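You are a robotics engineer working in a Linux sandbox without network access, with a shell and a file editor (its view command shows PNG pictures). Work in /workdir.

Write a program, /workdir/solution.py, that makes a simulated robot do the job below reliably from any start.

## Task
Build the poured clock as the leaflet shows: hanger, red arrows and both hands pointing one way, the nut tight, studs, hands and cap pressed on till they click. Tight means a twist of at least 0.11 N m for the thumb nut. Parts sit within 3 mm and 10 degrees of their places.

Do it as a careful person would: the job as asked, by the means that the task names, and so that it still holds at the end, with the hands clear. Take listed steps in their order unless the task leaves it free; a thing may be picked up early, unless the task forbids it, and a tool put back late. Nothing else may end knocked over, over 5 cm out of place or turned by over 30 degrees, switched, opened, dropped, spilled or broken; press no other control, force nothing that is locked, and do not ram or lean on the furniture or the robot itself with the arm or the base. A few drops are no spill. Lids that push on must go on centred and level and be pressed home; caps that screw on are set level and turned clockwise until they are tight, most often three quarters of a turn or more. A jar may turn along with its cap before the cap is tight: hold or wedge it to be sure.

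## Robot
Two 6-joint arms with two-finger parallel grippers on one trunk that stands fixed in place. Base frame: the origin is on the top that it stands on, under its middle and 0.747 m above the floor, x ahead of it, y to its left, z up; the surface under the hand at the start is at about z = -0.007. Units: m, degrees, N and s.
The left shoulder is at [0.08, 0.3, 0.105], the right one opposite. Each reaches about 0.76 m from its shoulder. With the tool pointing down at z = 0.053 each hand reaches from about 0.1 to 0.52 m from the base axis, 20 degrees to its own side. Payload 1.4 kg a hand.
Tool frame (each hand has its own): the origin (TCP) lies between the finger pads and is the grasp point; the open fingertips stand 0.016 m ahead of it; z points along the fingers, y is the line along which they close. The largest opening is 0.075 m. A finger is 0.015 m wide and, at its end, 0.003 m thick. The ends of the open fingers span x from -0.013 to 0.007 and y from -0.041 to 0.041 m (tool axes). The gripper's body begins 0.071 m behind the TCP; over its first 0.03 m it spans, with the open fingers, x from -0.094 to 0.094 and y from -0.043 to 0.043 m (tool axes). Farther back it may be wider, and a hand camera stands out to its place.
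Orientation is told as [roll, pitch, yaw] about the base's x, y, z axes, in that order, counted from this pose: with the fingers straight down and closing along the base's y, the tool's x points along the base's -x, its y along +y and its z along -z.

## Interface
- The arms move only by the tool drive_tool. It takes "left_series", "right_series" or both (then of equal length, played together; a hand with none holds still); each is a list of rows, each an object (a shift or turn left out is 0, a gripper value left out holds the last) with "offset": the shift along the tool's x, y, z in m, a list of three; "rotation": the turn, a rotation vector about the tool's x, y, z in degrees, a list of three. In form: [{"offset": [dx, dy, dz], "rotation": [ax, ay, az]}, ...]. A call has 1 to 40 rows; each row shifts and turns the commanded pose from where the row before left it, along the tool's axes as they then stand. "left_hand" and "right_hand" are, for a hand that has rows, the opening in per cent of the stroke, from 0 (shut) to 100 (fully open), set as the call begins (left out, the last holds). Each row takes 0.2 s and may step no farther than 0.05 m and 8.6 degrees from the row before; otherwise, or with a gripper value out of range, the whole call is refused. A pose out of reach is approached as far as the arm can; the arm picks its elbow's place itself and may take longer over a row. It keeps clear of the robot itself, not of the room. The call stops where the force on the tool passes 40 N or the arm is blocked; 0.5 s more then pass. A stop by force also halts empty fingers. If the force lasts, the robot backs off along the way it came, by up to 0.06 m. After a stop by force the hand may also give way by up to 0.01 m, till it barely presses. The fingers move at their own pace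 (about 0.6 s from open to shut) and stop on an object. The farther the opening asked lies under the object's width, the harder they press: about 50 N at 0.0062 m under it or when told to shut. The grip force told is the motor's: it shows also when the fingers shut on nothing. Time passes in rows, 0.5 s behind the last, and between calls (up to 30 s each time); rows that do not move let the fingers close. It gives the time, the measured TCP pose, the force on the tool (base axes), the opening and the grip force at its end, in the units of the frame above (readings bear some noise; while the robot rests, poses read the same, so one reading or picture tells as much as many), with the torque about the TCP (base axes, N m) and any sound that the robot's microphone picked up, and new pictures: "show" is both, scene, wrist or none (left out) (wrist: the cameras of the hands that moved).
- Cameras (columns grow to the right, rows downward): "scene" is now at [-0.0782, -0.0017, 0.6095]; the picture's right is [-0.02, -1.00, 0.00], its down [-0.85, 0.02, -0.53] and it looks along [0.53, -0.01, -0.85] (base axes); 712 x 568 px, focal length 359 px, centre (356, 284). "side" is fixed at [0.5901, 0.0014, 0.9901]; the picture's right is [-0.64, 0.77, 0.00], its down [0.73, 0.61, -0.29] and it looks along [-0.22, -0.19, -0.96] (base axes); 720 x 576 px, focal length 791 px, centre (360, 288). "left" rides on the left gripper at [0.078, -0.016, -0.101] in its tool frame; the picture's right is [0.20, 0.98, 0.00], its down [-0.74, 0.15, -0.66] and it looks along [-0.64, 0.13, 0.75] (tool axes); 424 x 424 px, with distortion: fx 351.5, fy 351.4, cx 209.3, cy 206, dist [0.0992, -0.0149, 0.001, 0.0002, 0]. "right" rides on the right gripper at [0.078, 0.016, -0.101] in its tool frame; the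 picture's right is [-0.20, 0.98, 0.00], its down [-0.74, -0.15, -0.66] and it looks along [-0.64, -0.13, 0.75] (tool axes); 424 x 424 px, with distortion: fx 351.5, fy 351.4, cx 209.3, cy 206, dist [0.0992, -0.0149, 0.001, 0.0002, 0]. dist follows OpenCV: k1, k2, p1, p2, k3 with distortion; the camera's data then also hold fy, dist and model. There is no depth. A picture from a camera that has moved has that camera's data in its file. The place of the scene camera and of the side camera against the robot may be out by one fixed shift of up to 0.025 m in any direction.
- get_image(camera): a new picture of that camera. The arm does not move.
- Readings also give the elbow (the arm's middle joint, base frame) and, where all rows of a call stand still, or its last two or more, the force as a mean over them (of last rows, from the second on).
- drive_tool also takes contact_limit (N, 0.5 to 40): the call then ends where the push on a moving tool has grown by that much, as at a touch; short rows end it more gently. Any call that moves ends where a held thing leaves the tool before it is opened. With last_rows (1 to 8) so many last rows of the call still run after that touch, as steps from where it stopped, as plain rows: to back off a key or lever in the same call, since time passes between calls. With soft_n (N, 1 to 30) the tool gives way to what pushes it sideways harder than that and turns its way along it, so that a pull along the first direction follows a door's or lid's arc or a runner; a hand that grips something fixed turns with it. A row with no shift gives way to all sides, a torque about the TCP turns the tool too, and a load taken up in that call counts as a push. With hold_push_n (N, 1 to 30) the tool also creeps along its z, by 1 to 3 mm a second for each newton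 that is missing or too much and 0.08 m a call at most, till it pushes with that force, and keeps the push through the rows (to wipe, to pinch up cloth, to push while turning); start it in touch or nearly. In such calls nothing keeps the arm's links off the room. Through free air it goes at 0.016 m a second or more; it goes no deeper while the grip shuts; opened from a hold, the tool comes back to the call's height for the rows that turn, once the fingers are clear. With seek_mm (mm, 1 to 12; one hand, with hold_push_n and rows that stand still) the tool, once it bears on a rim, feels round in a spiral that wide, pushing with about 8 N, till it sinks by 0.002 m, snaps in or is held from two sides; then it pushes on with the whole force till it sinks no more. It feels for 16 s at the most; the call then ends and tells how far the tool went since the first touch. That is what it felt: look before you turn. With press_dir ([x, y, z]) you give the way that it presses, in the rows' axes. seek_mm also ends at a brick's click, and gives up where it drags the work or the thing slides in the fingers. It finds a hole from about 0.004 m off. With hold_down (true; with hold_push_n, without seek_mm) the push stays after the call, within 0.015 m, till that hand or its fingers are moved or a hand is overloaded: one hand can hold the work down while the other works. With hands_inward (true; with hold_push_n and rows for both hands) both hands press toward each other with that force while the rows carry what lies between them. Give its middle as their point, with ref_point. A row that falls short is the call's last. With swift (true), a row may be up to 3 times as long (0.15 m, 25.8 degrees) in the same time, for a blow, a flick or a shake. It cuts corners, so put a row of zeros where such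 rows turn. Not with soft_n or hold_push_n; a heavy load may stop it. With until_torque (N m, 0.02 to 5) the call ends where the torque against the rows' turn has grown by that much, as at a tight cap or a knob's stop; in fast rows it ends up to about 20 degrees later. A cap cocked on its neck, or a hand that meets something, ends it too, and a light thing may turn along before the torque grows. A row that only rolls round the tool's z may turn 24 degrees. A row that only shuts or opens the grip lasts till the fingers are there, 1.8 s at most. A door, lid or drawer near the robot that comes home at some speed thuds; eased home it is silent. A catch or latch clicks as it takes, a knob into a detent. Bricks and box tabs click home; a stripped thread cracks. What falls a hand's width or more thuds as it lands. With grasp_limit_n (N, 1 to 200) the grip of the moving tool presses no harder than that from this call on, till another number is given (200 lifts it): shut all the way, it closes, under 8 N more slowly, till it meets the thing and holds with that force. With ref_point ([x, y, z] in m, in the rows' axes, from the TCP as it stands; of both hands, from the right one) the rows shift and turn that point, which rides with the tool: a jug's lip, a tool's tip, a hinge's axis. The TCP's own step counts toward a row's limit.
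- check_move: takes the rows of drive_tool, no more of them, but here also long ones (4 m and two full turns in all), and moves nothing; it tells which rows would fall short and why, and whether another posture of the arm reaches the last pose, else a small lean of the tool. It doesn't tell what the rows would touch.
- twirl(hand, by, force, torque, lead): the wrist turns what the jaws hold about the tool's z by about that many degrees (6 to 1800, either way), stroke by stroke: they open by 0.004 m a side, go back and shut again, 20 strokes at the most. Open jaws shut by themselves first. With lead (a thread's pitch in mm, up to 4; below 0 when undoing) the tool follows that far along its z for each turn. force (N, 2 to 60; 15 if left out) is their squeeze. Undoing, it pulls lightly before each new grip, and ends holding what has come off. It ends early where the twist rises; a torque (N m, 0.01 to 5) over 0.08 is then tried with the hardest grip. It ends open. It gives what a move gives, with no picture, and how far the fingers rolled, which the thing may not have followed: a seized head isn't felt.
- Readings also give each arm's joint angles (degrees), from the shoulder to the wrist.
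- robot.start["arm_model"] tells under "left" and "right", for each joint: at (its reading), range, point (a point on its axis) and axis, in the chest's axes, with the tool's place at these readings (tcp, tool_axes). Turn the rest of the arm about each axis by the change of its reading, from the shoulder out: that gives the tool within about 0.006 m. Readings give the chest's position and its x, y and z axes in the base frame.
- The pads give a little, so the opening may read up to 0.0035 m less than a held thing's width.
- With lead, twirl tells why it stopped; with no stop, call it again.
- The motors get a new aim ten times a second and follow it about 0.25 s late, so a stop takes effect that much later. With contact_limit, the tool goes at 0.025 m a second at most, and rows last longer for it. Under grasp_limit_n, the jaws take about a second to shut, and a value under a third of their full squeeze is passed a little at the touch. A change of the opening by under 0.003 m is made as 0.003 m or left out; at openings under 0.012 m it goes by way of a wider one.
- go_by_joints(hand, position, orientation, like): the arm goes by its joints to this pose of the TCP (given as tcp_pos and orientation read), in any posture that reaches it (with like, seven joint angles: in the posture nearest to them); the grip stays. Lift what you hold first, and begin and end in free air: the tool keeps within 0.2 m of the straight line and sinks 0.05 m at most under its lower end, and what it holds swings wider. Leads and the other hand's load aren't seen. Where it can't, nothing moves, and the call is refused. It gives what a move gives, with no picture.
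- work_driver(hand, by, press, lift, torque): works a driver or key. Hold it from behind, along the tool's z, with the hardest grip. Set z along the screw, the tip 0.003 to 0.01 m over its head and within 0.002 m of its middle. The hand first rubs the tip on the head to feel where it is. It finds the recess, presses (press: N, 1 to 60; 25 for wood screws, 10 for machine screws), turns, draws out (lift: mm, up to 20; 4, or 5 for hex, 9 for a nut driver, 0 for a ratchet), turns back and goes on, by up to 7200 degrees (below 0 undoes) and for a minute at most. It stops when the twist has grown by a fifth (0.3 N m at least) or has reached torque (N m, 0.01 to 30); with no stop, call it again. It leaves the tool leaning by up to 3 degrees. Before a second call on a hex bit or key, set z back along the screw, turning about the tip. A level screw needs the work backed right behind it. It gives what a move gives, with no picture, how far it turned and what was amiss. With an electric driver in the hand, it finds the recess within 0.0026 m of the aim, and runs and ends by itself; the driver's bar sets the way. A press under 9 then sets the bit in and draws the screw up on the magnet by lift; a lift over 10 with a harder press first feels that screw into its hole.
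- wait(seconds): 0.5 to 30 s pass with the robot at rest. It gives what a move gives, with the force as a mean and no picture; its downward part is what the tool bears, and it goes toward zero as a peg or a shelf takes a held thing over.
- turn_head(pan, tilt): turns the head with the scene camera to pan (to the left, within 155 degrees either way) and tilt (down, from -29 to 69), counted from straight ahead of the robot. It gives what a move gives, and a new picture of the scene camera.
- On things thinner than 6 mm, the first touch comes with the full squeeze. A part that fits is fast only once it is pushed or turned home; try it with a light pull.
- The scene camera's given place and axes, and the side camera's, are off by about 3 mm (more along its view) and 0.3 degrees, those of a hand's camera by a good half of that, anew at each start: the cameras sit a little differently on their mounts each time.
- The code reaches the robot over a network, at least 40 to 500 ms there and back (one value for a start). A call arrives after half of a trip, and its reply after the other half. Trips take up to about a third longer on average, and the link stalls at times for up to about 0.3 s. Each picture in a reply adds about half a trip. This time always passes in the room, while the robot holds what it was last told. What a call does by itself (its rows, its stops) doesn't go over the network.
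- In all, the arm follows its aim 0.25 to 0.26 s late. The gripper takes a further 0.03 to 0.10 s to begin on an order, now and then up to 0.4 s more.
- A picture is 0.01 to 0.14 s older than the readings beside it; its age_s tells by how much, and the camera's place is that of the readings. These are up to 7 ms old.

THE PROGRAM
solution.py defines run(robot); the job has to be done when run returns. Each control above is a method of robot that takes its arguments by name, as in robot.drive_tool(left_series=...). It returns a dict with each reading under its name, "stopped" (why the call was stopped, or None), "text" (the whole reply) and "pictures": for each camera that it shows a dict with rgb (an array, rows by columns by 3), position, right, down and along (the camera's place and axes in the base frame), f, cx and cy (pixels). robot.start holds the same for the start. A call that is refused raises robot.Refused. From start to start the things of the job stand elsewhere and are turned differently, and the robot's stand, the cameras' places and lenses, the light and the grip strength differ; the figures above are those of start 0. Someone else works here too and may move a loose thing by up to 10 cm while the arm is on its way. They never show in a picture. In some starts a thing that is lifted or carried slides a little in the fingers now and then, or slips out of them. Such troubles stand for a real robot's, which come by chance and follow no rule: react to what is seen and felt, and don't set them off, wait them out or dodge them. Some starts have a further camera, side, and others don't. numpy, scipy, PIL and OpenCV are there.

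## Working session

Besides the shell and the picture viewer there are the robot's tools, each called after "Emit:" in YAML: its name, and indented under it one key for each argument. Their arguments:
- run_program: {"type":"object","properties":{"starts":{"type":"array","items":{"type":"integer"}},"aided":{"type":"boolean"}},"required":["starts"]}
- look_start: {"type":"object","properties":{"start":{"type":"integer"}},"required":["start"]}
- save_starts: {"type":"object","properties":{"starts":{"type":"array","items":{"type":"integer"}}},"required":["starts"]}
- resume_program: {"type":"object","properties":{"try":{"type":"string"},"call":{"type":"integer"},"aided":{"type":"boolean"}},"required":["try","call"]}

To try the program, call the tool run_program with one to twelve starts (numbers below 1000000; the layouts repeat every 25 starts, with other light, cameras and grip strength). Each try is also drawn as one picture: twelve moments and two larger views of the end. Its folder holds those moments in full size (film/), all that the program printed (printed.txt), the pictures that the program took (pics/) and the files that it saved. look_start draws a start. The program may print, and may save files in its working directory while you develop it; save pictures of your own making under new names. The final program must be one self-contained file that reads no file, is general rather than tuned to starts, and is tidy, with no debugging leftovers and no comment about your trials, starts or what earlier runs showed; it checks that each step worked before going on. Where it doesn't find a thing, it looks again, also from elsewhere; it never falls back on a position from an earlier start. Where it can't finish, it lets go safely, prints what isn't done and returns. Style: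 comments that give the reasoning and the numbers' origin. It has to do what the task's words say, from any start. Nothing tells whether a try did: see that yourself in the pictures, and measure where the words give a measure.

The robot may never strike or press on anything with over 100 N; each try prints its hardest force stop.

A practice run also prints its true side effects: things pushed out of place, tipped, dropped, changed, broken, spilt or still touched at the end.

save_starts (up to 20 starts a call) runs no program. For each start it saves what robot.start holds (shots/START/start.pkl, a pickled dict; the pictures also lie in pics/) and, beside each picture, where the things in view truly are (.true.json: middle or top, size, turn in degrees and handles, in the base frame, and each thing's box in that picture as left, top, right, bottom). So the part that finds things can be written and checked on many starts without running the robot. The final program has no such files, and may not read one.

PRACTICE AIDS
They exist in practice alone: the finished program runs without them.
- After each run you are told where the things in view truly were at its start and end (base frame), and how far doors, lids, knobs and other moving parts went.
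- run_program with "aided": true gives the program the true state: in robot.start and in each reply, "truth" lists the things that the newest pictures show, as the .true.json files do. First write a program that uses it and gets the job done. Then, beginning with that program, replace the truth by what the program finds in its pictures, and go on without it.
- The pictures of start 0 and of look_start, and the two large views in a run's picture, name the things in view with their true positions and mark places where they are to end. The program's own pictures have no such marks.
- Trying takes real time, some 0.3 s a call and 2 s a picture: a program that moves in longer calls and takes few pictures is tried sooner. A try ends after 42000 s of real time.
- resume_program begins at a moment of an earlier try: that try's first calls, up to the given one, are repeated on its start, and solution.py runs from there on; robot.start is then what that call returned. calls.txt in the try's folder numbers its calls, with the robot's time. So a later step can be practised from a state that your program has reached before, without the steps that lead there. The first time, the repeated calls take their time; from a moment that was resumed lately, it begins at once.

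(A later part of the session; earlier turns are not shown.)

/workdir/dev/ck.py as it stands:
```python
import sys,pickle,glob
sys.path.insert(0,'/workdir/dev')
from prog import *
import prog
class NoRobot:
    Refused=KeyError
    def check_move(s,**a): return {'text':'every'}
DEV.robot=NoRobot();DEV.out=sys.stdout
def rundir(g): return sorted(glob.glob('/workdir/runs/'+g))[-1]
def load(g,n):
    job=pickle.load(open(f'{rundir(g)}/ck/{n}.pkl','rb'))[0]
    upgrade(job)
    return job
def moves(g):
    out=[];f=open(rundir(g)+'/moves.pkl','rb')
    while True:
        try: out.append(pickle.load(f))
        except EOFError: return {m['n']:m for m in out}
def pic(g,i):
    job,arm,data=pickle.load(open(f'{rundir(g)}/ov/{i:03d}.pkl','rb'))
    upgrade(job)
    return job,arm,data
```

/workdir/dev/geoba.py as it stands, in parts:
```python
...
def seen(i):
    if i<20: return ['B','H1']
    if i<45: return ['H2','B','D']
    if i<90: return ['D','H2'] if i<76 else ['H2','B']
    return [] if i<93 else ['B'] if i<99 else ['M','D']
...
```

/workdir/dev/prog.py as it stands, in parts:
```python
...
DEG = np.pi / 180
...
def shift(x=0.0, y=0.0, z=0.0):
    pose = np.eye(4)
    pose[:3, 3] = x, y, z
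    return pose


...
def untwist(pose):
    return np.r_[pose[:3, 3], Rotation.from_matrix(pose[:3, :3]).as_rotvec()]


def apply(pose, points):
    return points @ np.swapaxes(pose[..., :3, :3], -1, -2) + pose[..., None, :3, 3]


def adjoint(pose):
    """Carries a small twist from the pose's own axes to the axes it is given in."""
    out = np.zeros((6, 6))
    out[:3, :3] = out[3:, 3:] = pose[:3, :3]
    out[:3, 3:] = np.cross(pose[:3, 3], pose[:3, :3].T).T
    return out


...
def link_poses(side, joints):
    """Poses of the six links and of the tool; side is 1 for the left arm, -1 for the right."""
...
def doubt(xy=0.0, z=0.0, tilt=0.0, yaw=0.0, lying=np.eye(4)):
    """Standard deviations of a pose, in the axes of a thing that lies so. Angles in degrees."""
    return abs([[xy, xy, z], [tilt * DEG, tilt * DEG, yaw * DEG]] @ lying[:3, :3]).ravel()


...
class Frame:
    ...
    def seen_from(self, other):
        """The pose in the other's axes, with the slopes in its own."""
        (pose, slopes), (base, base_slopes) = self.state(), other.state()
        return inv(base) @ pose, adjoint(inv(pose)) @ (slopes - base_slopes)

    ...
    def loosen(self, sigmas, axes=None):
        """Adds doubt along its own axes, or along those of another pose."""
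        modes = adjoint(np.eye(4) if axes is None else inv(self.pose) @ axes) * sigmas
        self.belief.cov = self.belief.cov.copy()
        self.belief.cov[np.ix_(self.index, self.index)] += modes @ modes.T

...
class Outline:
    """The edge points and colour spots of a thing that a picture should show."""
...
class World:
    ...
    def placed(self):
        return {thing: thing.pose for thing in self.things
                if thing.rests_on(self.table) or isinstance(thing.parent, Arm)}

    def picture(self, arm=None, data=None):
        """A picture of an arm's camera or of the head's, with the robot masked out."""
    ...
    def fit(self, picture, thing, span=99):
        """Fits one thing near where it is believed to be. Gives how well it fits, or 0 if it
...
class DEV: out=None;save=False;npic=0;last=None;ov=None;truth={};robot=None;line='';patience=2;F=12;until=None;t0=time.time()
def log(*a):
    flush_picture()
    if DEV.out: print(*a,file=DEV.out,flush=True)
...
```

```bash
cd /workdir/dev; cat > k1.py <<'X'
from ck import *
import sys
DEV.out=None
for run in sys.argv[1:]:
    out=[];seen=[];n=len(glob.glob(rundir(run)+'/ov/*.pkl'));fin=pic(run,n)[0]
    for i in range(8,n+1):
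        job,arm,data=pic(run,i)
        if arm is None or arm.held or any(s==arm.side and abs(q-arm.joints).max()<4*DEG for s,q in seen): continue
        if norm(apply(inv(arm.reading),np.array([data['position']])*1e3)[0]-[78,-16*arm.side,-101])>1.3: continue
        P=job.picture(arm,data);mean,cov=job.belief.mean,job.belief.cov
        for name in('holder','board'):
            t=job.kit[name];job.belief.mean,job.belief.cov=mean,cov.copy()
            if not t.parent or len(Outline(P,t,job.placed()).edges)<150: continue
            if norm(untwist(inv(t.pose)@fin.kit[name].pose)[:3])>20: continue
            t.loosen(doubt(3,3,1.5,1.5))
            if job.fit(P,t)<1.0: continue
            pose,sl=t.seen_from(P.camera);C=sl@job.belief.cov@sl.T
            a=fin.arms[arm.side<0];a.joints,a.pattern,a.known=arm.joints,arm.pattern,{};fin.belief.mean[a.play]=0
            pred,S=fin.kit[name].seen_from(a.camera);r=untwist(inv(pred)@pose)+S@fin.belief.mean
            ft=fin.kit[name]
            out.append(dict(i=i,side=arm.side,q=arm.joints,tau=arm.pattern[1],name=name,C=C,r=r-S[:,ft.index]@fin.belief.mean[ft.index],Jq=S[:,a.play],Jf=S[:,a.foot],Jc=S[:,a.camera.index],Jt=S[:,ft.index],Jz=S[:,fin.table.index[2]],pose=ft.pose,slack=arm.slack))
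            seen.append((arm.side,arm.joints))
    pickle.dump(out,open(f'/tmp/k_{run}.pkl','wb'));print(run,len(out),end='; ',flush=True)
X
(./E k1.py 043_start1 043_start13 043_start18 043_start22 047_start3 047_start4 048_start20 & ./E k1.py 047_start7 048_start0 048_start10 048_start11 048_start14 048_start15 041_start19; wait)
cat > k2.py <<'X'
from ck import *
from scipy.linalg import block_diag,cho_factor,cho_solve
from scipy.optimize import minimize
R=[]
for f in sorted(glob.glob('/tmp/k_*.pkl')):
    D=pickle.load(open(f,'rb'));n=len(D);cat=lambda k:np.concatenate([d[k] for d in D]);rep=lambda v:np.repeat(np.array(v),6,0)
    side=rep([d['side'] for d in D]);same=side[:,None]==side;nm=rep([d['name']=='board' for d in D]);pi=rep([d['i'] for d in D])
    q=rep([d['q'] for d in D]);tau=rep([d['tau'] for d in D]);Jq=cat('Jq');Jt=cat('Jt')*doubt(20,.1,.1,3);Jz=cat('Jz')*4
    Jl=[];Ja=[]
    for d in D:
        L=link_poses(d['side'],d['q']);A=-adjoint(inv(d['pose']))
        Jl.append(np.concatenate([A@adjoint(l)[:,:3] for l in L[:5]],1));Ja.append(np.concatenate([A@adjoint(l)[:,3:] for l in [shift(60,300*d['side'],0)]+L[:6]],1))
    Jl,Ja=np.concatenate(Jl),np.concatenate(Ja);o=lambda J:J@J.T;Jc=cat('Jc');sl=rep([d['slack'] for d in D])
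    R.append(dict(r=cat('r'),K0=o(Jt)*(nm[:,None]==nm)+np.outer(Jz,Jz)+o(Jc*doubt(.3,.5,.1,.1))*same,C=block_diag(*[d['C'] for d in D]),foot=o(cat('Jf'))*same,link=o(Jl)*same,axis=o(Ja)*same,
      JJ=[np.outer(Jq[:,k],Jq[:,k])*same*DEG**2 for k in range(6)],dq=[q[:,k,None]-q[:,k] for k in range(6)],tau=tau,pic=pi[:,None]==pi,sl=sl,s=q-DEG*np.array([0,20,90,60,0,0])))
    R[-1]['r']=R[-1]['r'];R[-1]['cam']=o(Jc*doubt(1,2.1,.16,.16))*same
def nll(p):
    t=0
    for d in R:
        K=d['K0']+d['cam']+p['C']**2*d['C']+p['foot']**2*d['foot']+p.get('link',0)**2*d['link']+p.get('axis',0)**2*d['axis']
        gp=p['gp']**2*np.exp(-sum(x**2 for x in d['dq'])/2/p['gl']**2) if 'gp' in p else 0
        for k in range(6):
            o=lambda v:np.outer(v,v);T=d['tau'][:,k]
            c=p['off']**2+gp+(p['sagA' if k<2 else 'sagB' if k<3 else 'sagC'])**2*o(T)+p['play']**2*d['pic']
            for h in(1,2,3,5): 
                if f'h{h}' in p: c=c+p[f'h{h}']**2*np.cos(h*d['dq'][k])
            if 'bl' in p: c=c+p['bl']**2*o(np.tanh(T/(.5 if k<3 else .1)))
            if 'sl' in p: c=c+p['sl']**2*o(d['sl'][:,k])
            K=K+d['JJ'][k]*c
        f=cho_factor(K);t+=.5*d['r']@cho_solve(f,d['r'])+np.log(np.diag(f[0])).sum()
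    return t
def opt(p):
    best=nll(p)
    for f in(1.6,1.25):
        for k in p:
            for g in(f,1/f):
                for _ in range(4):
                    v=nll({**p,k:p[k]*g})
                    if v>best-.05: break
                    best,p=v,{**p,k:p[k]*g}
    print(round(best,1),{k:round(v,2) for k,v in p.items()},flush=True);return p
p=dict(C=1,foot=3,off=2.5,sagA=.15,sagB=.5,sagC=.7,play=.15,h1=.6);print(nll(p))
p=opt(p);opt({**p,'h2':.2,'h3':.1,'h5':.05,'link':.5,'axis':.1,'bl':.1,'sl':.05,'gp':.1,'gl':.6})
X
timeout 500 ./E k2.py
```

```text
047_start7 1; 043_start1 0; 048_start0 3; 048_start10 1; 043_start13 1; 048_start11 2; 048_start14 1; 043_start18 3; 043_start22 1; 048_start15 5; 047_start3 3; 041_start19 4; 047_start4 3; 048_start20 3; Traceback (most recent call last):
  File "/workdir/dev/k2.py", line 8, in <module>
    q=rep([d['q'] for d in D]);tau=rep([d['tau'] for d in D]);Jq=cat('Jq');Jt=cat('Jt')*doubt(20,.1,.1,3);Jz=cat('Jz')*4
                                                                 ~~~^^^^^^
  File "/workdir/dev/k2.py", line 6, in <lambda>
    D=pickle.load(open(f,'rb'));n=len(D);cat=lambda k:np.concatenate([d[k] for d in D]);rep=lambda v:np.repeat(np.array(v),6,0)
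                                                      ~~~~~~~~~~~~~~^^^^^^^^^^^^^^^^^^^
ValueError: need at least one array to concatenate
```

```bash
cd /workdir/src; wc -l *.py; cat a_base.py c_belief.py e_arm.py
```

```text
   142 a_base.py
   261 b_shapes.py
   111 c_belief.py
   272 d_vision.py
   235 e_arm.py
   195 f_world.py
   212 g_motion.py
   221 h_search.py
   265 i_planning.py
   348 j_handling.py
   130 k_job.py
  2392 total
"""Builds the poured clock of the leaflet.

The arms are soft and their readings are some degrees out, while the parts fit within
tenths of a millimetre. So one Kalman filter keeps the errors of both arms and of the
cameras together with the poses of all things, and every picture updates it by fitting the
things' edges. Each part is brought over its seat by that filter, finds the last half
millimetre by touch, and is looked at again before the next one is taken.

Lengths are millimetres and angles radians, except at the robot's interface.
"""
import contextlib
import copy
import itertools
import re

import cv2
import numpy as np
from numpy.linalg import inv, norm
from scipy.spatial import ConvexHull
from scipy.spatial.transform import Rotation

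DEG = np.pi / 180
X, Y, Z = range(3)


class Trouble(Exception):
    """A step did not work out; it may be tried again."""


class Stopped(Trouble):
    """The robot ended a move early."""


class NoWay(Trouble):
    """Something stands between an arm and its goal."""


# ------------------------------------------------------------------ poses

def shift(x=0.0, y=0.0, z=0.0):
    pose = np.eye(4)
    pose[:3, 3] = x, y, z
    return pose


def turn(axis, angle):
    """The pose turned about one axis; an array of angles gives an array of poses."""
    pose = np.tile(np.eye(4), np.shape(angle) + (1, 1))
    a, b = (axis + 1) % 3, (axis + 2) % 3
    pose[..., a, a] = pose[..., b, b] = np.cos(angle)
    pose[..., b, a] = np.sin(angle)
    pose[..., a, b] = -np.sin(angle)
    return pose


def twist(six):
    """Shift and rotation vector as a pose."""
    six = np.asarray(six, float)
    pose = np.tile(np.eye(4), six.shape[:-1] + (1, 1))
    pose[..., :3, :3] = Rotation.from_rotvec(six[..., 3:]).as_matrix()
    pose[..., :3, 3] = six[..., :3]
    return pose


def untwist(pose):
    return np.r_[pose[:3, 3], Rotation.from_matrix(pose[:3, :3]).as_rotvec()]


def apply(pose, points):
    return points @ np.swapaxes(pose[..., :3, :3], -1, -2) + pose[..., None, :3, 3]


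def adjoint(pose):
    """Carries a small twist from the pose's own axes to the axes it is given in."""
    out = np.zeros((6, 6))
    out[:3, :3] = out[3:, 3:] = pose[:3, :3]
    out[:3, 3:] = np.cross(pose[:3, 3], pose[:3, :3].T).T
    return out


def wrap(angle):
    return (angle + np.pi) % (2 * np.pi) - np.pi


def yaw_of(pose):
    return np.arctan2(pose[1, 0] - pose[0, 1], pose[0, 0] + pose[1, 1])


def tilt_of(pose):
    return np.arccos(np.clip(pose[2, 2], -1, 1))


def upright(pose):
    """The pose with its tilt taken out."""
    return shift(*pose[:3, 3]) @ turn(Z, yaw_of(pose))


# ------------------------------------------------------------------ arm kinematics

# Offset and axis of each joint, and the joints' ranges, as in robot.start["arm_model"].
# The fingers stand 44 mm off the last joint's axis.
LINKS = [((60, 0, 105), Z), ((20, 0, 0), Y), ((0, 0, 264), Y),
         ((-60, 0, 245), Y), ((0, 0, 74), X), ((0, 0, 0), Z)]
TCP = np.array([44, 0, 166.2])
ARM_Y = 300
RANGES = DEG * np.array([[-148, -88, 2, -88, -88, -118], [148, 118, 175, 88, 88, 118]])
STRAIGHT = np.arctan2(60, 245)          # the elbow's reading with the arm stretched out
STROKE = 75
DOWN = turn(Y, np.pi)                   # the tool's axes with the fingers straight down


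def link_poses(side, joints):
    """Poses of the six links and of the tool; side is 1 for the left arm, -1 for the right."""
    pose, poses = shift(y=side * ARM_Y), []
    for k, (offset, axis) in enumerate(LINKS):
        pose = pose @ shift(*offset) @ turn(axis, joints[..., k])
        poses.append(pose)
    return poses + [pose @ shift(*TCP)]


def joints_for(side, tool):
    """Closed-form joint angles with the elbow up; NaN where a pose is out of reach."""
    wrist = tool[..., :3, 3] - tool[..., :3, :3] @ TCP - LINKS[0][0] - [0, side * ARM_Y, 0]
    swivel = np.arctan2(wrist[..., 1], wrist[..., 0])
    hand = turn(Z, -swivel) @ tool
    pitch = np.arctan2(hand[..., 0, 2], hand[..., 2, 2]) % (2 * np.pi)
    out = norm(wrist[..., :2], axis=-1) - 20 - 74 * np.sin(pitch)
    up = wrist[..., 2] - 74 * np.cos(pitch)
    upper, fore = 264, np.hypot(245, 60)
    cosine = (out ** 2 + up ** 2 - upper ** 2 - fore ** 2) / (2 * upper * fore)
    bend = np.arccos(np.where(abs(cosine) < 1.004, np.clip(cosine, -1, 1), np.nan))
    shoulder = np.arctan2(out, up) - np.arctan2(fore * np.sin(bend), upper + fore * cosine)
    elbow = bend + STRAIGHT
    return np.stack([swivel, shoulder, elbow, pitch - shoulder - elbow,
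                     np.arcsin(np.clip(-hand[..., 1, 2], -1, 1)),
                     np.arctan2(hand[..., 1, 0], hand[..., 1, 1])], -1)


def joint_room(joints):
    """How far the joint nearest to its end stop is from it; negative if out of reach."""
    room = np.minimum(joints - RANGES[0], RANGES[1] - joints).min(-1)
    return np.nan_to_num(room, nan=-1.0)
# ------------------------------------------------------------------ what is known, and how well

def doubt(xy=0.0, z=0.0, tilt=0.0, yaw=0.0, lying=np.eye(4)):
    """Standard deviations of a pose, in the axes of a thing that lies so. Angles in degrees."""
    return abs([[xy, xy, z], [tilt * DEG, tilt * DEG, yaw * DEG]] @ lying[:3, :3]).ravel()


class Belief:
    """One Kalman filter over all unknowns, so that what a picture tells of one thing also
    corrects the arm that took it and everything that arm has seen before."""

    def __init__(self):
        self.mean = np.zeros(0)
        self.cov = np.zeros((0, 0))

    def add(self, sigmas):
        index = len(self.mean) + np.arange(len(sigmas))
        self.mean = np.pad(self.mean, (0, len(index)))
        self.cov = np.pad(self.cov, (0, len(index)))
        self.fade(index, 0, sigmas)
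        return index

    def fade(self, index, kept, sigmas):
        """These unknowns keep that share of their value and get fresh noise."""
        scale = np.ones(len(self.mean))
        scale[index] = kept
        self.mean = self.mean * scale
        self.cov = self.cov * np.outer(scale, scale)
        self.cov[index, index] += np.square(sigmas)

    def gain(self, rows):
        """Kalman gain for measurement rows that are scaled to unit noise."""
        spread = self.cov @ rows.T
        return spread @ inv(rows @ spread + np.eye(len(rows)))

    def update(self, rows, misses):
        gain = self.gain(rows)
        self.mean = self.mean + gain @ misses
        cov = self.cov - gain @ (rows @ self.cov)
        self.cov = (cov + cov.T) / 2


class Frame:
    """A pose that is known, with some doubt, relative to a parent frame."""

    def __init__(self, belief, parent, local, sigmas):
        self.belief, self.parent, self.local = belief, parent, local
        self.index = belief.add(sigmas)

    def state(self):
        """The pose in base axes and its twist for a change of each unknown."""
        if self.parent:
            base, slopes = self.parent.state()
        else:
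            base, slopes = np.eye(4), np.zeros((6, len(self.belief.mean)))
        error = self.belief.mean[self.index]
        slopes[:, self.index] = adjoint(base @ self.local @ shift(*error[:3]))
        return base @ self.local @ twist(error), slopes

    @property
    def pose(self):
        return self.state()[0]

    def seen_from(self, other):
        """The pose in the other's axes, with the slopes in its own."""
        (pose, slopes), (base, base_slopes) = self.state(), other.state()
        return inv(base) @ pose, adjoint(inv(pose)) @ (slopes - base_slopes)

    def within(self, other):
        return inv(other.pose) @ self.pose

    def put(self, parent, local, sigmas):
        """Forgets where it was."""
        self.parent, self.local = parent, local
        self.belief.fade(self.index, 0, sigmas)

    def loosen(self, sigmas, axes=None):
        """Adds doubt along its own axes, or along those of another pose."""
        modes = adjoint(np.eye(4) if axes is None else inv(self.pose) @ axes) * sigmas
        self.belief.cov = self.belief.cov.copy()
        self.belief.cov[np.ix_(self.index, self.index)] += modes @ modes.T

    def hand_over(self, parent, step=np.eye(4)):
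        """From now on it moves with another parent; what is known of it is kept. A step in
        its own axes corrects a pose that was taken for a look-alike."""
        local, slopes = self.seen_from(parent)
        self.parent, self.local = parent, local @ step
        change = np.eye(len(self.belief.mean))
        change[self.index] = adjoint(inv(step)) @ slopes
        self.belief.cov = change @ self.belief.cov @ change.T
        self.belief.mean = self.belief.mean.copy()
        self.belief.mean[self.index] = 0


class Thing(Frame):
    def __init__(self, belief, name, shape):
        super().__init__(belief, None, np.eye(4), doubt())
        self.name, self.shape = name, shape

    @property
    def middle(self):
        return apply(self.pose, self.shape.middle[None])[0]

    @property
    def root(self):
        """The lowest thing of the pile that this one is part of."""
        return self.parent.root if isinstance(self.parent, Thing) else self

    def rests_on(self, other):
        parent = self.parent
        return parent is other or isinstance(parent, Thing) and parent.rests_on(other)
# ------------------------------------------------------------------ one arm

# Rough mass (kg) and centre of links 2 to 6; they only give the pattern of the joints' sag.
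MASSES = [(1.4, (0, 0, 132)), (1.0, (-30, 0, 122)), (0.45, (-40, 0, 37)), (0.4, (0, 0, 0)),
          (0.7, (5, 0, 75))]
# How far a joint may be from its reading: a fixed offset, sag per N m, two terms that vary
# with its angle, and play, which is new after each move.
JOINT_DOUBT = DEG * np.array([[2.5] * 6, [0, 0.15, 0.5, 0.7, 0.7, 0.7], [0.6] * 6, [0.6] * 6])
PLAY = DEG * np.array([0.18, 0.12, 0.15, 0.18, 0.15, 0.15])
# Friction leaves each joint this far short of its command, so commands lead by as much. The
# lead builds up over the joint's first travel. Both were measured with small steps.
FRICTION = DEG * np.array([0.18, 0.28, 0.27, 0.20, 0.15, 0.20])
FRICTION_TRAVEL = DEG * np.array([0.17, 0.05, 0.05, 0.07, 0.05, 0.07])
STIFFNESS = 1000 * np.array([80, 80, 80, 10, 10, 10])   # N mm a radian, from pressing on a top
ROW_GRAIN = doubt(0.1, 0.1, 0.01, 0.01)     # finer parts of a row get lost on the way
MOST_TRIM = doubt(7, 7, 2, 2)           # more than friction explains; it would press with 4 N
PARKED = DEG * np.array([0, -20, 62, 86, 0, 0])     # high over its own foot, out of the head's view
# Sections of a finger: z, far x, inner and outer y from its pad. The near x is always 7.
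FINGER = np.array([[14.5, -4, 0, 3], [-13, -28, 0.8, 7.5], [-45, -58, 3, 21], [-72, -84, 8, 27]])


def finger_hulls(opening, margin=0):
    return np.array([[(x, side * (opening / 2 + y), z) for z, far, inner, outer in FINGER
                      for x in (far - margin, 7 + margin) for y in (inner - margin, outer + margin)]
                     for side in (-1, 1)])


def finger_points(opening):
    points = []
    for z in (14.5, 10, 5, -1, -8, -16, -25, -35, -45):
        far, inner, outer = (np.interp(-z, -FINGER[:, 0], FINGER[:, k]) for k in (1, 2, 3))
        ys = np.outer([-1, 1], opening / 2 + np.array([inner, outer])).ravel()
        points.append(at_height(grid(np.linspace(far, 7, 3 if z > 0 else 5), ys), z))
    return np.concatenate(points)


def body_points(side, opening):
    """The gripper behind its fingers: racks that slide out with them, motor and camera."""
    half = max(43, opening / 2 + 28)
    return np.r_[at_height(grid(np.linspace(-72, 7, 5), (-opening / 2 - 25, opening / 2 + 25)), -60),
                 at_height(grid(np.linspace(-93, 6, 6), np.linspace(-half, half, 5)), -71),
                 at_height(grid([-94], np.linspace(-half, half, 5)), -50),
                 at_height(grid((-93, -44, 6), (-half, half)), -88),
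                 np.concatenate([at_height(circle(62, -44, 0, 8), z) for z in (-115, -150, -195)]),
                 np.concatenate([at_height(circle(width, 80, -16 * side, 10), z)
                                 for width, z in ((28, -88), (38, -100), (34, -122))]),
                 at_height(grid((10, 30, 50), (-10, 10)), -95)]


def arm_points(side, joints):
    """Points round the wrist's motors, the forearm and the elbow, in base axes."""
    links = link_poses(side, joints)
    wrist = np.array(list(itertools.product((-105, -35, 35), (-40, 40), (-35, 40, 105))))
    forearm = np.array([*itertools.product((-85, -30), (-30, 30), (-10, 70, 150, 220)),
                        *itertools.product((-30, 30), (-36, 36), (-30, 30))])
    return np.concatenate([apply(links[3], wrist), apply(links[2], forearm)], -2)


class Arm:
    """Drives one arm by true poses, and is the frame of its tool."""

    def __init__(self, robot, belief, name):
        self.robot, self.belief, self.name = robot, belief, name
        self.side = side = 1 if name == "left" else -1
        self.axis = np.array([LINKS[0][0][X], side * ARM_Y])
        self.terms = belief.add(JOINT_DOUBT.ravel()).reshape(JOINT_DOUBT.shape)
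        self.play = belief.add(PLAY)
        self.foot = belief.add([3, 3, 2])
        mount = shift(78, -16 * side, -101)
        mount[:3, :3] = Rotation.from_matrix(np.transpose([
            [0.203 * side, 0.979, 0], [-0.739, 0.153 * side, -0.656],
            [-0.6426, 0.133 * side, 0.7545]])).as_matrix()
        self.camera = Frame(belief, self, mount @ shift(z=-1.1), doubt(1, 2.1, 0.16, 0.16))
        self.held, self.clicked = None, False
        self.joints = np.zeros(6)
        self.read(robot.start)
        self.restart()

    def restart(self):
        """After a stop, or a call that steers itself, the robot's command is where the arm is."""
        self.command, self.aim = self.reading, self.joints
        self.slack = self.trim = np.zeros(6)

    def read(self, reply):
        self.reading = shift(*np.multiply(reply[self.name + "_tcp_pos"], 1000))
        self.reading[:3, :3] = Rotation.from_euler(
            "xyz", reply[self.name + "_orientation"], degrees=True).as_matrix() @ DOWN[:3, :3]
        self.opening = 1000 * reply[self.name + "_opening"]
        self.clicked |= any(word in str(reply.get("heard")) for word in ("snap", "click"))
        joints = joints_for(self.side, self.reading)
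        kept = np.exp(-abs(joints - self.joints) / (0.6 * DEG) - 0.05)
        self.belief.fade(self.play, kept, PLAY * np.sqrt(1 - kept ** 2))
        self.joints, self.pattern, self.known = joints, self.patterns(joints), {}

    def patterns(self, joints):
        """What the terms of JOINT_DOUBT are multiplied by in a posture."""
        links = link_poses(self.side, joints)
        torque, mass, moment = np.zeros(joints.shape), 0, 0
        for k in range(5, 0, -1):
            mass += MASSES[k - 1][0]
            moment = moment + MASSES[k - 1][0] * (links[k] @ [*MASSES[k - 1][1], 1])[..., :3]
            lever = (moment - mass * links[k][..., :3, 3]) / 1000
            torque[..., k] = (np.cross(lever, [0, 0, -9.81]) * links[k][..., :3, LINKS[k][1]]).sum(-1)
        swing = joints - DEG * np.array([0, 20, 90, 60, 0, 0])      # from a usual posture
        return np.stack([np.ones(joints.shape), torque, np.sin(swing), 1 - np.cos(swing)], -2)

    @property
    def true_joints(self):
        mean = self.belief.mean
        return self.joints + (self.pattern * mean[self.terms]).sum(0) + mean[self.play]

    def state(self):
        mean, joints = self.belief.mean, self.true_joints
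        key = len(mean), *joints, *mean[self.foot]
            links = shift(*mean[self.foot]) @ link_poses(self.side, joints)
            axes = np.array([link[:3, axis] for link, (_, axis) in zip(links, LINKS)])
            screws = np.c_[np.cross(links[:6, :3, 3], axes), axes].T
            slopes = np.zeros((6, len(mean)))
            slopes[:, self.terms] = screws[:, None] * self.pattern
            slopes[:, self.play] = screws
            slopes[:3, self.foot] = np.eye(3)
            self.known = {key: (links[6], slopes)}
        return tuple(part.copy() for part in self.known[key])

    @property
    def pose(self):
        return self.state()[0]

    @property
    def shape(self):
        left, right = finger_hulls(self.opening, 0.4)
        return Shape(99).solid(left).solid(right)

    @property
    def load(self):
        """The corners of the held part in tool axes."""
        return apply(self.held.within(self), self.held.shape.corners) if self.held else None

    def joints_at(self, tool):
        """The joint readings at which the tool truly has this pose."""
        true = joints = joints_for(self.side, shift(*-self.belief.mean[self.foot]) @ tool)
        for _ in range(2):
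            joints = true - (self.patterns(joints) * self.belief.mean[self.terms]).sum(-2)
        return joints

    def tool_at(self, joints):
        joints = joints + (self.patterns(joints) * self.belief.mean[self.terms]).sum(-2)
        return shift(*self.belief.mean[self.foot]) @ link_poses(self.side, joints)[6]

    @staticmethod
    def row(step):
        return {"offset": (step[:3] / 1000).tolist(), "rotation": (step[3:] / DEG).tolist()}

    def allows(self, postures):
        """Whether the robot, which keeps clear of itself, lets the arm take these postures."""
        postures = postures[np.isfinite(postures).all(1)]
        tools = link_poses(self.side, postures)[6]
        if (apply(tools, np.array([[0, 0, 0], -TCP]))[..., X] > 260).all():
            return True
        lead = np.linspace([self.aim, PARKED], [PARKED, postures[0]], 3, False, axis=1)
        tools = [self.command, *link_poses(self.side, lead.reshape(6, 6))[6], *tools]
        rows = [self.row(untwist(inv(a) @ b)) for a, b in zip(tools, tools[1:])]
        try:
            text = self.robot.check_move(**{self.name + "_series": rows})["text"]
        except self.robot.Refused:
            return False
        short = re.search(r"short: rows? [\d, to]*?(\d+) \(", text)
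        log("   check", text[:90]) if "every" not in text else 0  #dev
        return not short or int(short[1]) <= 6

    def drive(self, postures, opening=None, **options):
        """Moves through the joint readings, one to a row. The robot's command carries over
        from call to call, so it is kept here too."""
        if not np.isfinite(postures).all():
            raise Trouble(f"a pose is out of the {self.name} arm's reach")
        if opening is not None:
            options[self.name + "_hand"] = float(np.clip(100 * opening / STROKE, 0, 100))
        tools = link_poses(self.side, np.array([self.aim, *postures]))[6]
        postures = np.concatenate([
            np.linspace(start, end, 1 + len(between(*ends, 42, 7.8 * DEG)))[1:]
            for start, end, *ends in zip([self.aim, *postures], postures, tools, tools[1:])])
        for first in range(0, len(postures), 40):
            rows, before = [], (self.aim, self.command)
            for aim in np.clip(postures[first:first + 40], *RANGES):
                self.slack = np.clip(self.slack + (aim - self.aim) / FRICTION_TRAVEL, -1, 1)
                command = link_poses(self.side, np.clip(aim + FRICTION * self.slack, *RANGES))[6]
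                step = ROW_GRAIN * np.round(untwist(inv(self.command) @ command) / ROW_GRAIN)
                self.aim, self.command = aim, self.command @ twist(step)
                rows.append(self.row(step))
            try:
                reply = self.robot.drive_tool(**{self.name + "_series": rows}, **options)
            except self.robot.Refused as refusal:
                self.aim, self.command = before
                raise Trouble(f"the robot refused a move: {refusal}") from refusal
            self.read(reply)
            log_move(self, len(rows), options, reply)  #dev
            if why := reply["stopped"] or ", ".join(key for key in reply if "out of reach" in key):
                self.restart()
                raise Stopped(f"the {self.name} arm stopped: {why}")

    def follow(self, poses, free=True, **options):
        """Moves through true poses. If the tool is free, what it is off its aim is partly sag
        and partly chance, and most of it is trimmed away; else it is a push, and is not."""
        if free:
            error = untwist(inv(self.pose) @ self.tool_at(self.aim))
            self.trim = np.clip(0.7 * self.trim + 0.3 * error, -MOST_TRIM, MOST_TRIM)
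        self.drive(self.joints_at(np.array([*poses, poses[-1]]) @ twist(self.trim)), **options)

    def push(self, point, forces, turns=(0, 0, 0), start=None):
        """Pushes with these forces, one to a row, at a point that touches something, while the
        tool turns about it by these rotation vectors (all in base axes). The joints are springs,
        so each one's aim leads by its share of the torque."""
        turns = twist(np.pad(np.broadcast_to(turns, np.shape(forces)), [(0, 0), (3, 0)]))
        tools = shift(*point) @ turns @ shift(*-point) @ self.tool_at(self.joints if start is None else start)
        links = link_poses(self.side, joints_for(self.side, tools))
        torques = [(np.cross(point - link[:, :3, 3], forces) * link[:, :3, axis]).sum(1)
                   for link, (_, axis) in zip(links, LINKS)]
        self.drive(self.joints_at(tools) + np.transpose(torques) / STIFFNESS)

    def move(self, goal, step=12.0, **options):
        self.follow(between(self.pose, goal, step), **options)

    def set_opening(self, opening, **options):
        self.slack = np.zeros(6)        # else the hand would creep on meanwhile
        self.drive([self.aim] * 3, opening, **options)


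def between(start, end, step=20.0, turn_step=7 * DEG):
    """Poses along the straight way from one pose to another, without the first."""
    way = end[:3, 3] - start[:3, 3]
    swing = untwist(inv(start) @ end) * [0, 0, 0, 1, 1, 1]
    count = int(np.ceil(max(norm(way) / step, norm(swing) / turn_step, 1e-9)))
    return np.array([shift(*way * k / count) @ start @ twist(swing * k / count)
                     for k in range(1, count + 1)])
```

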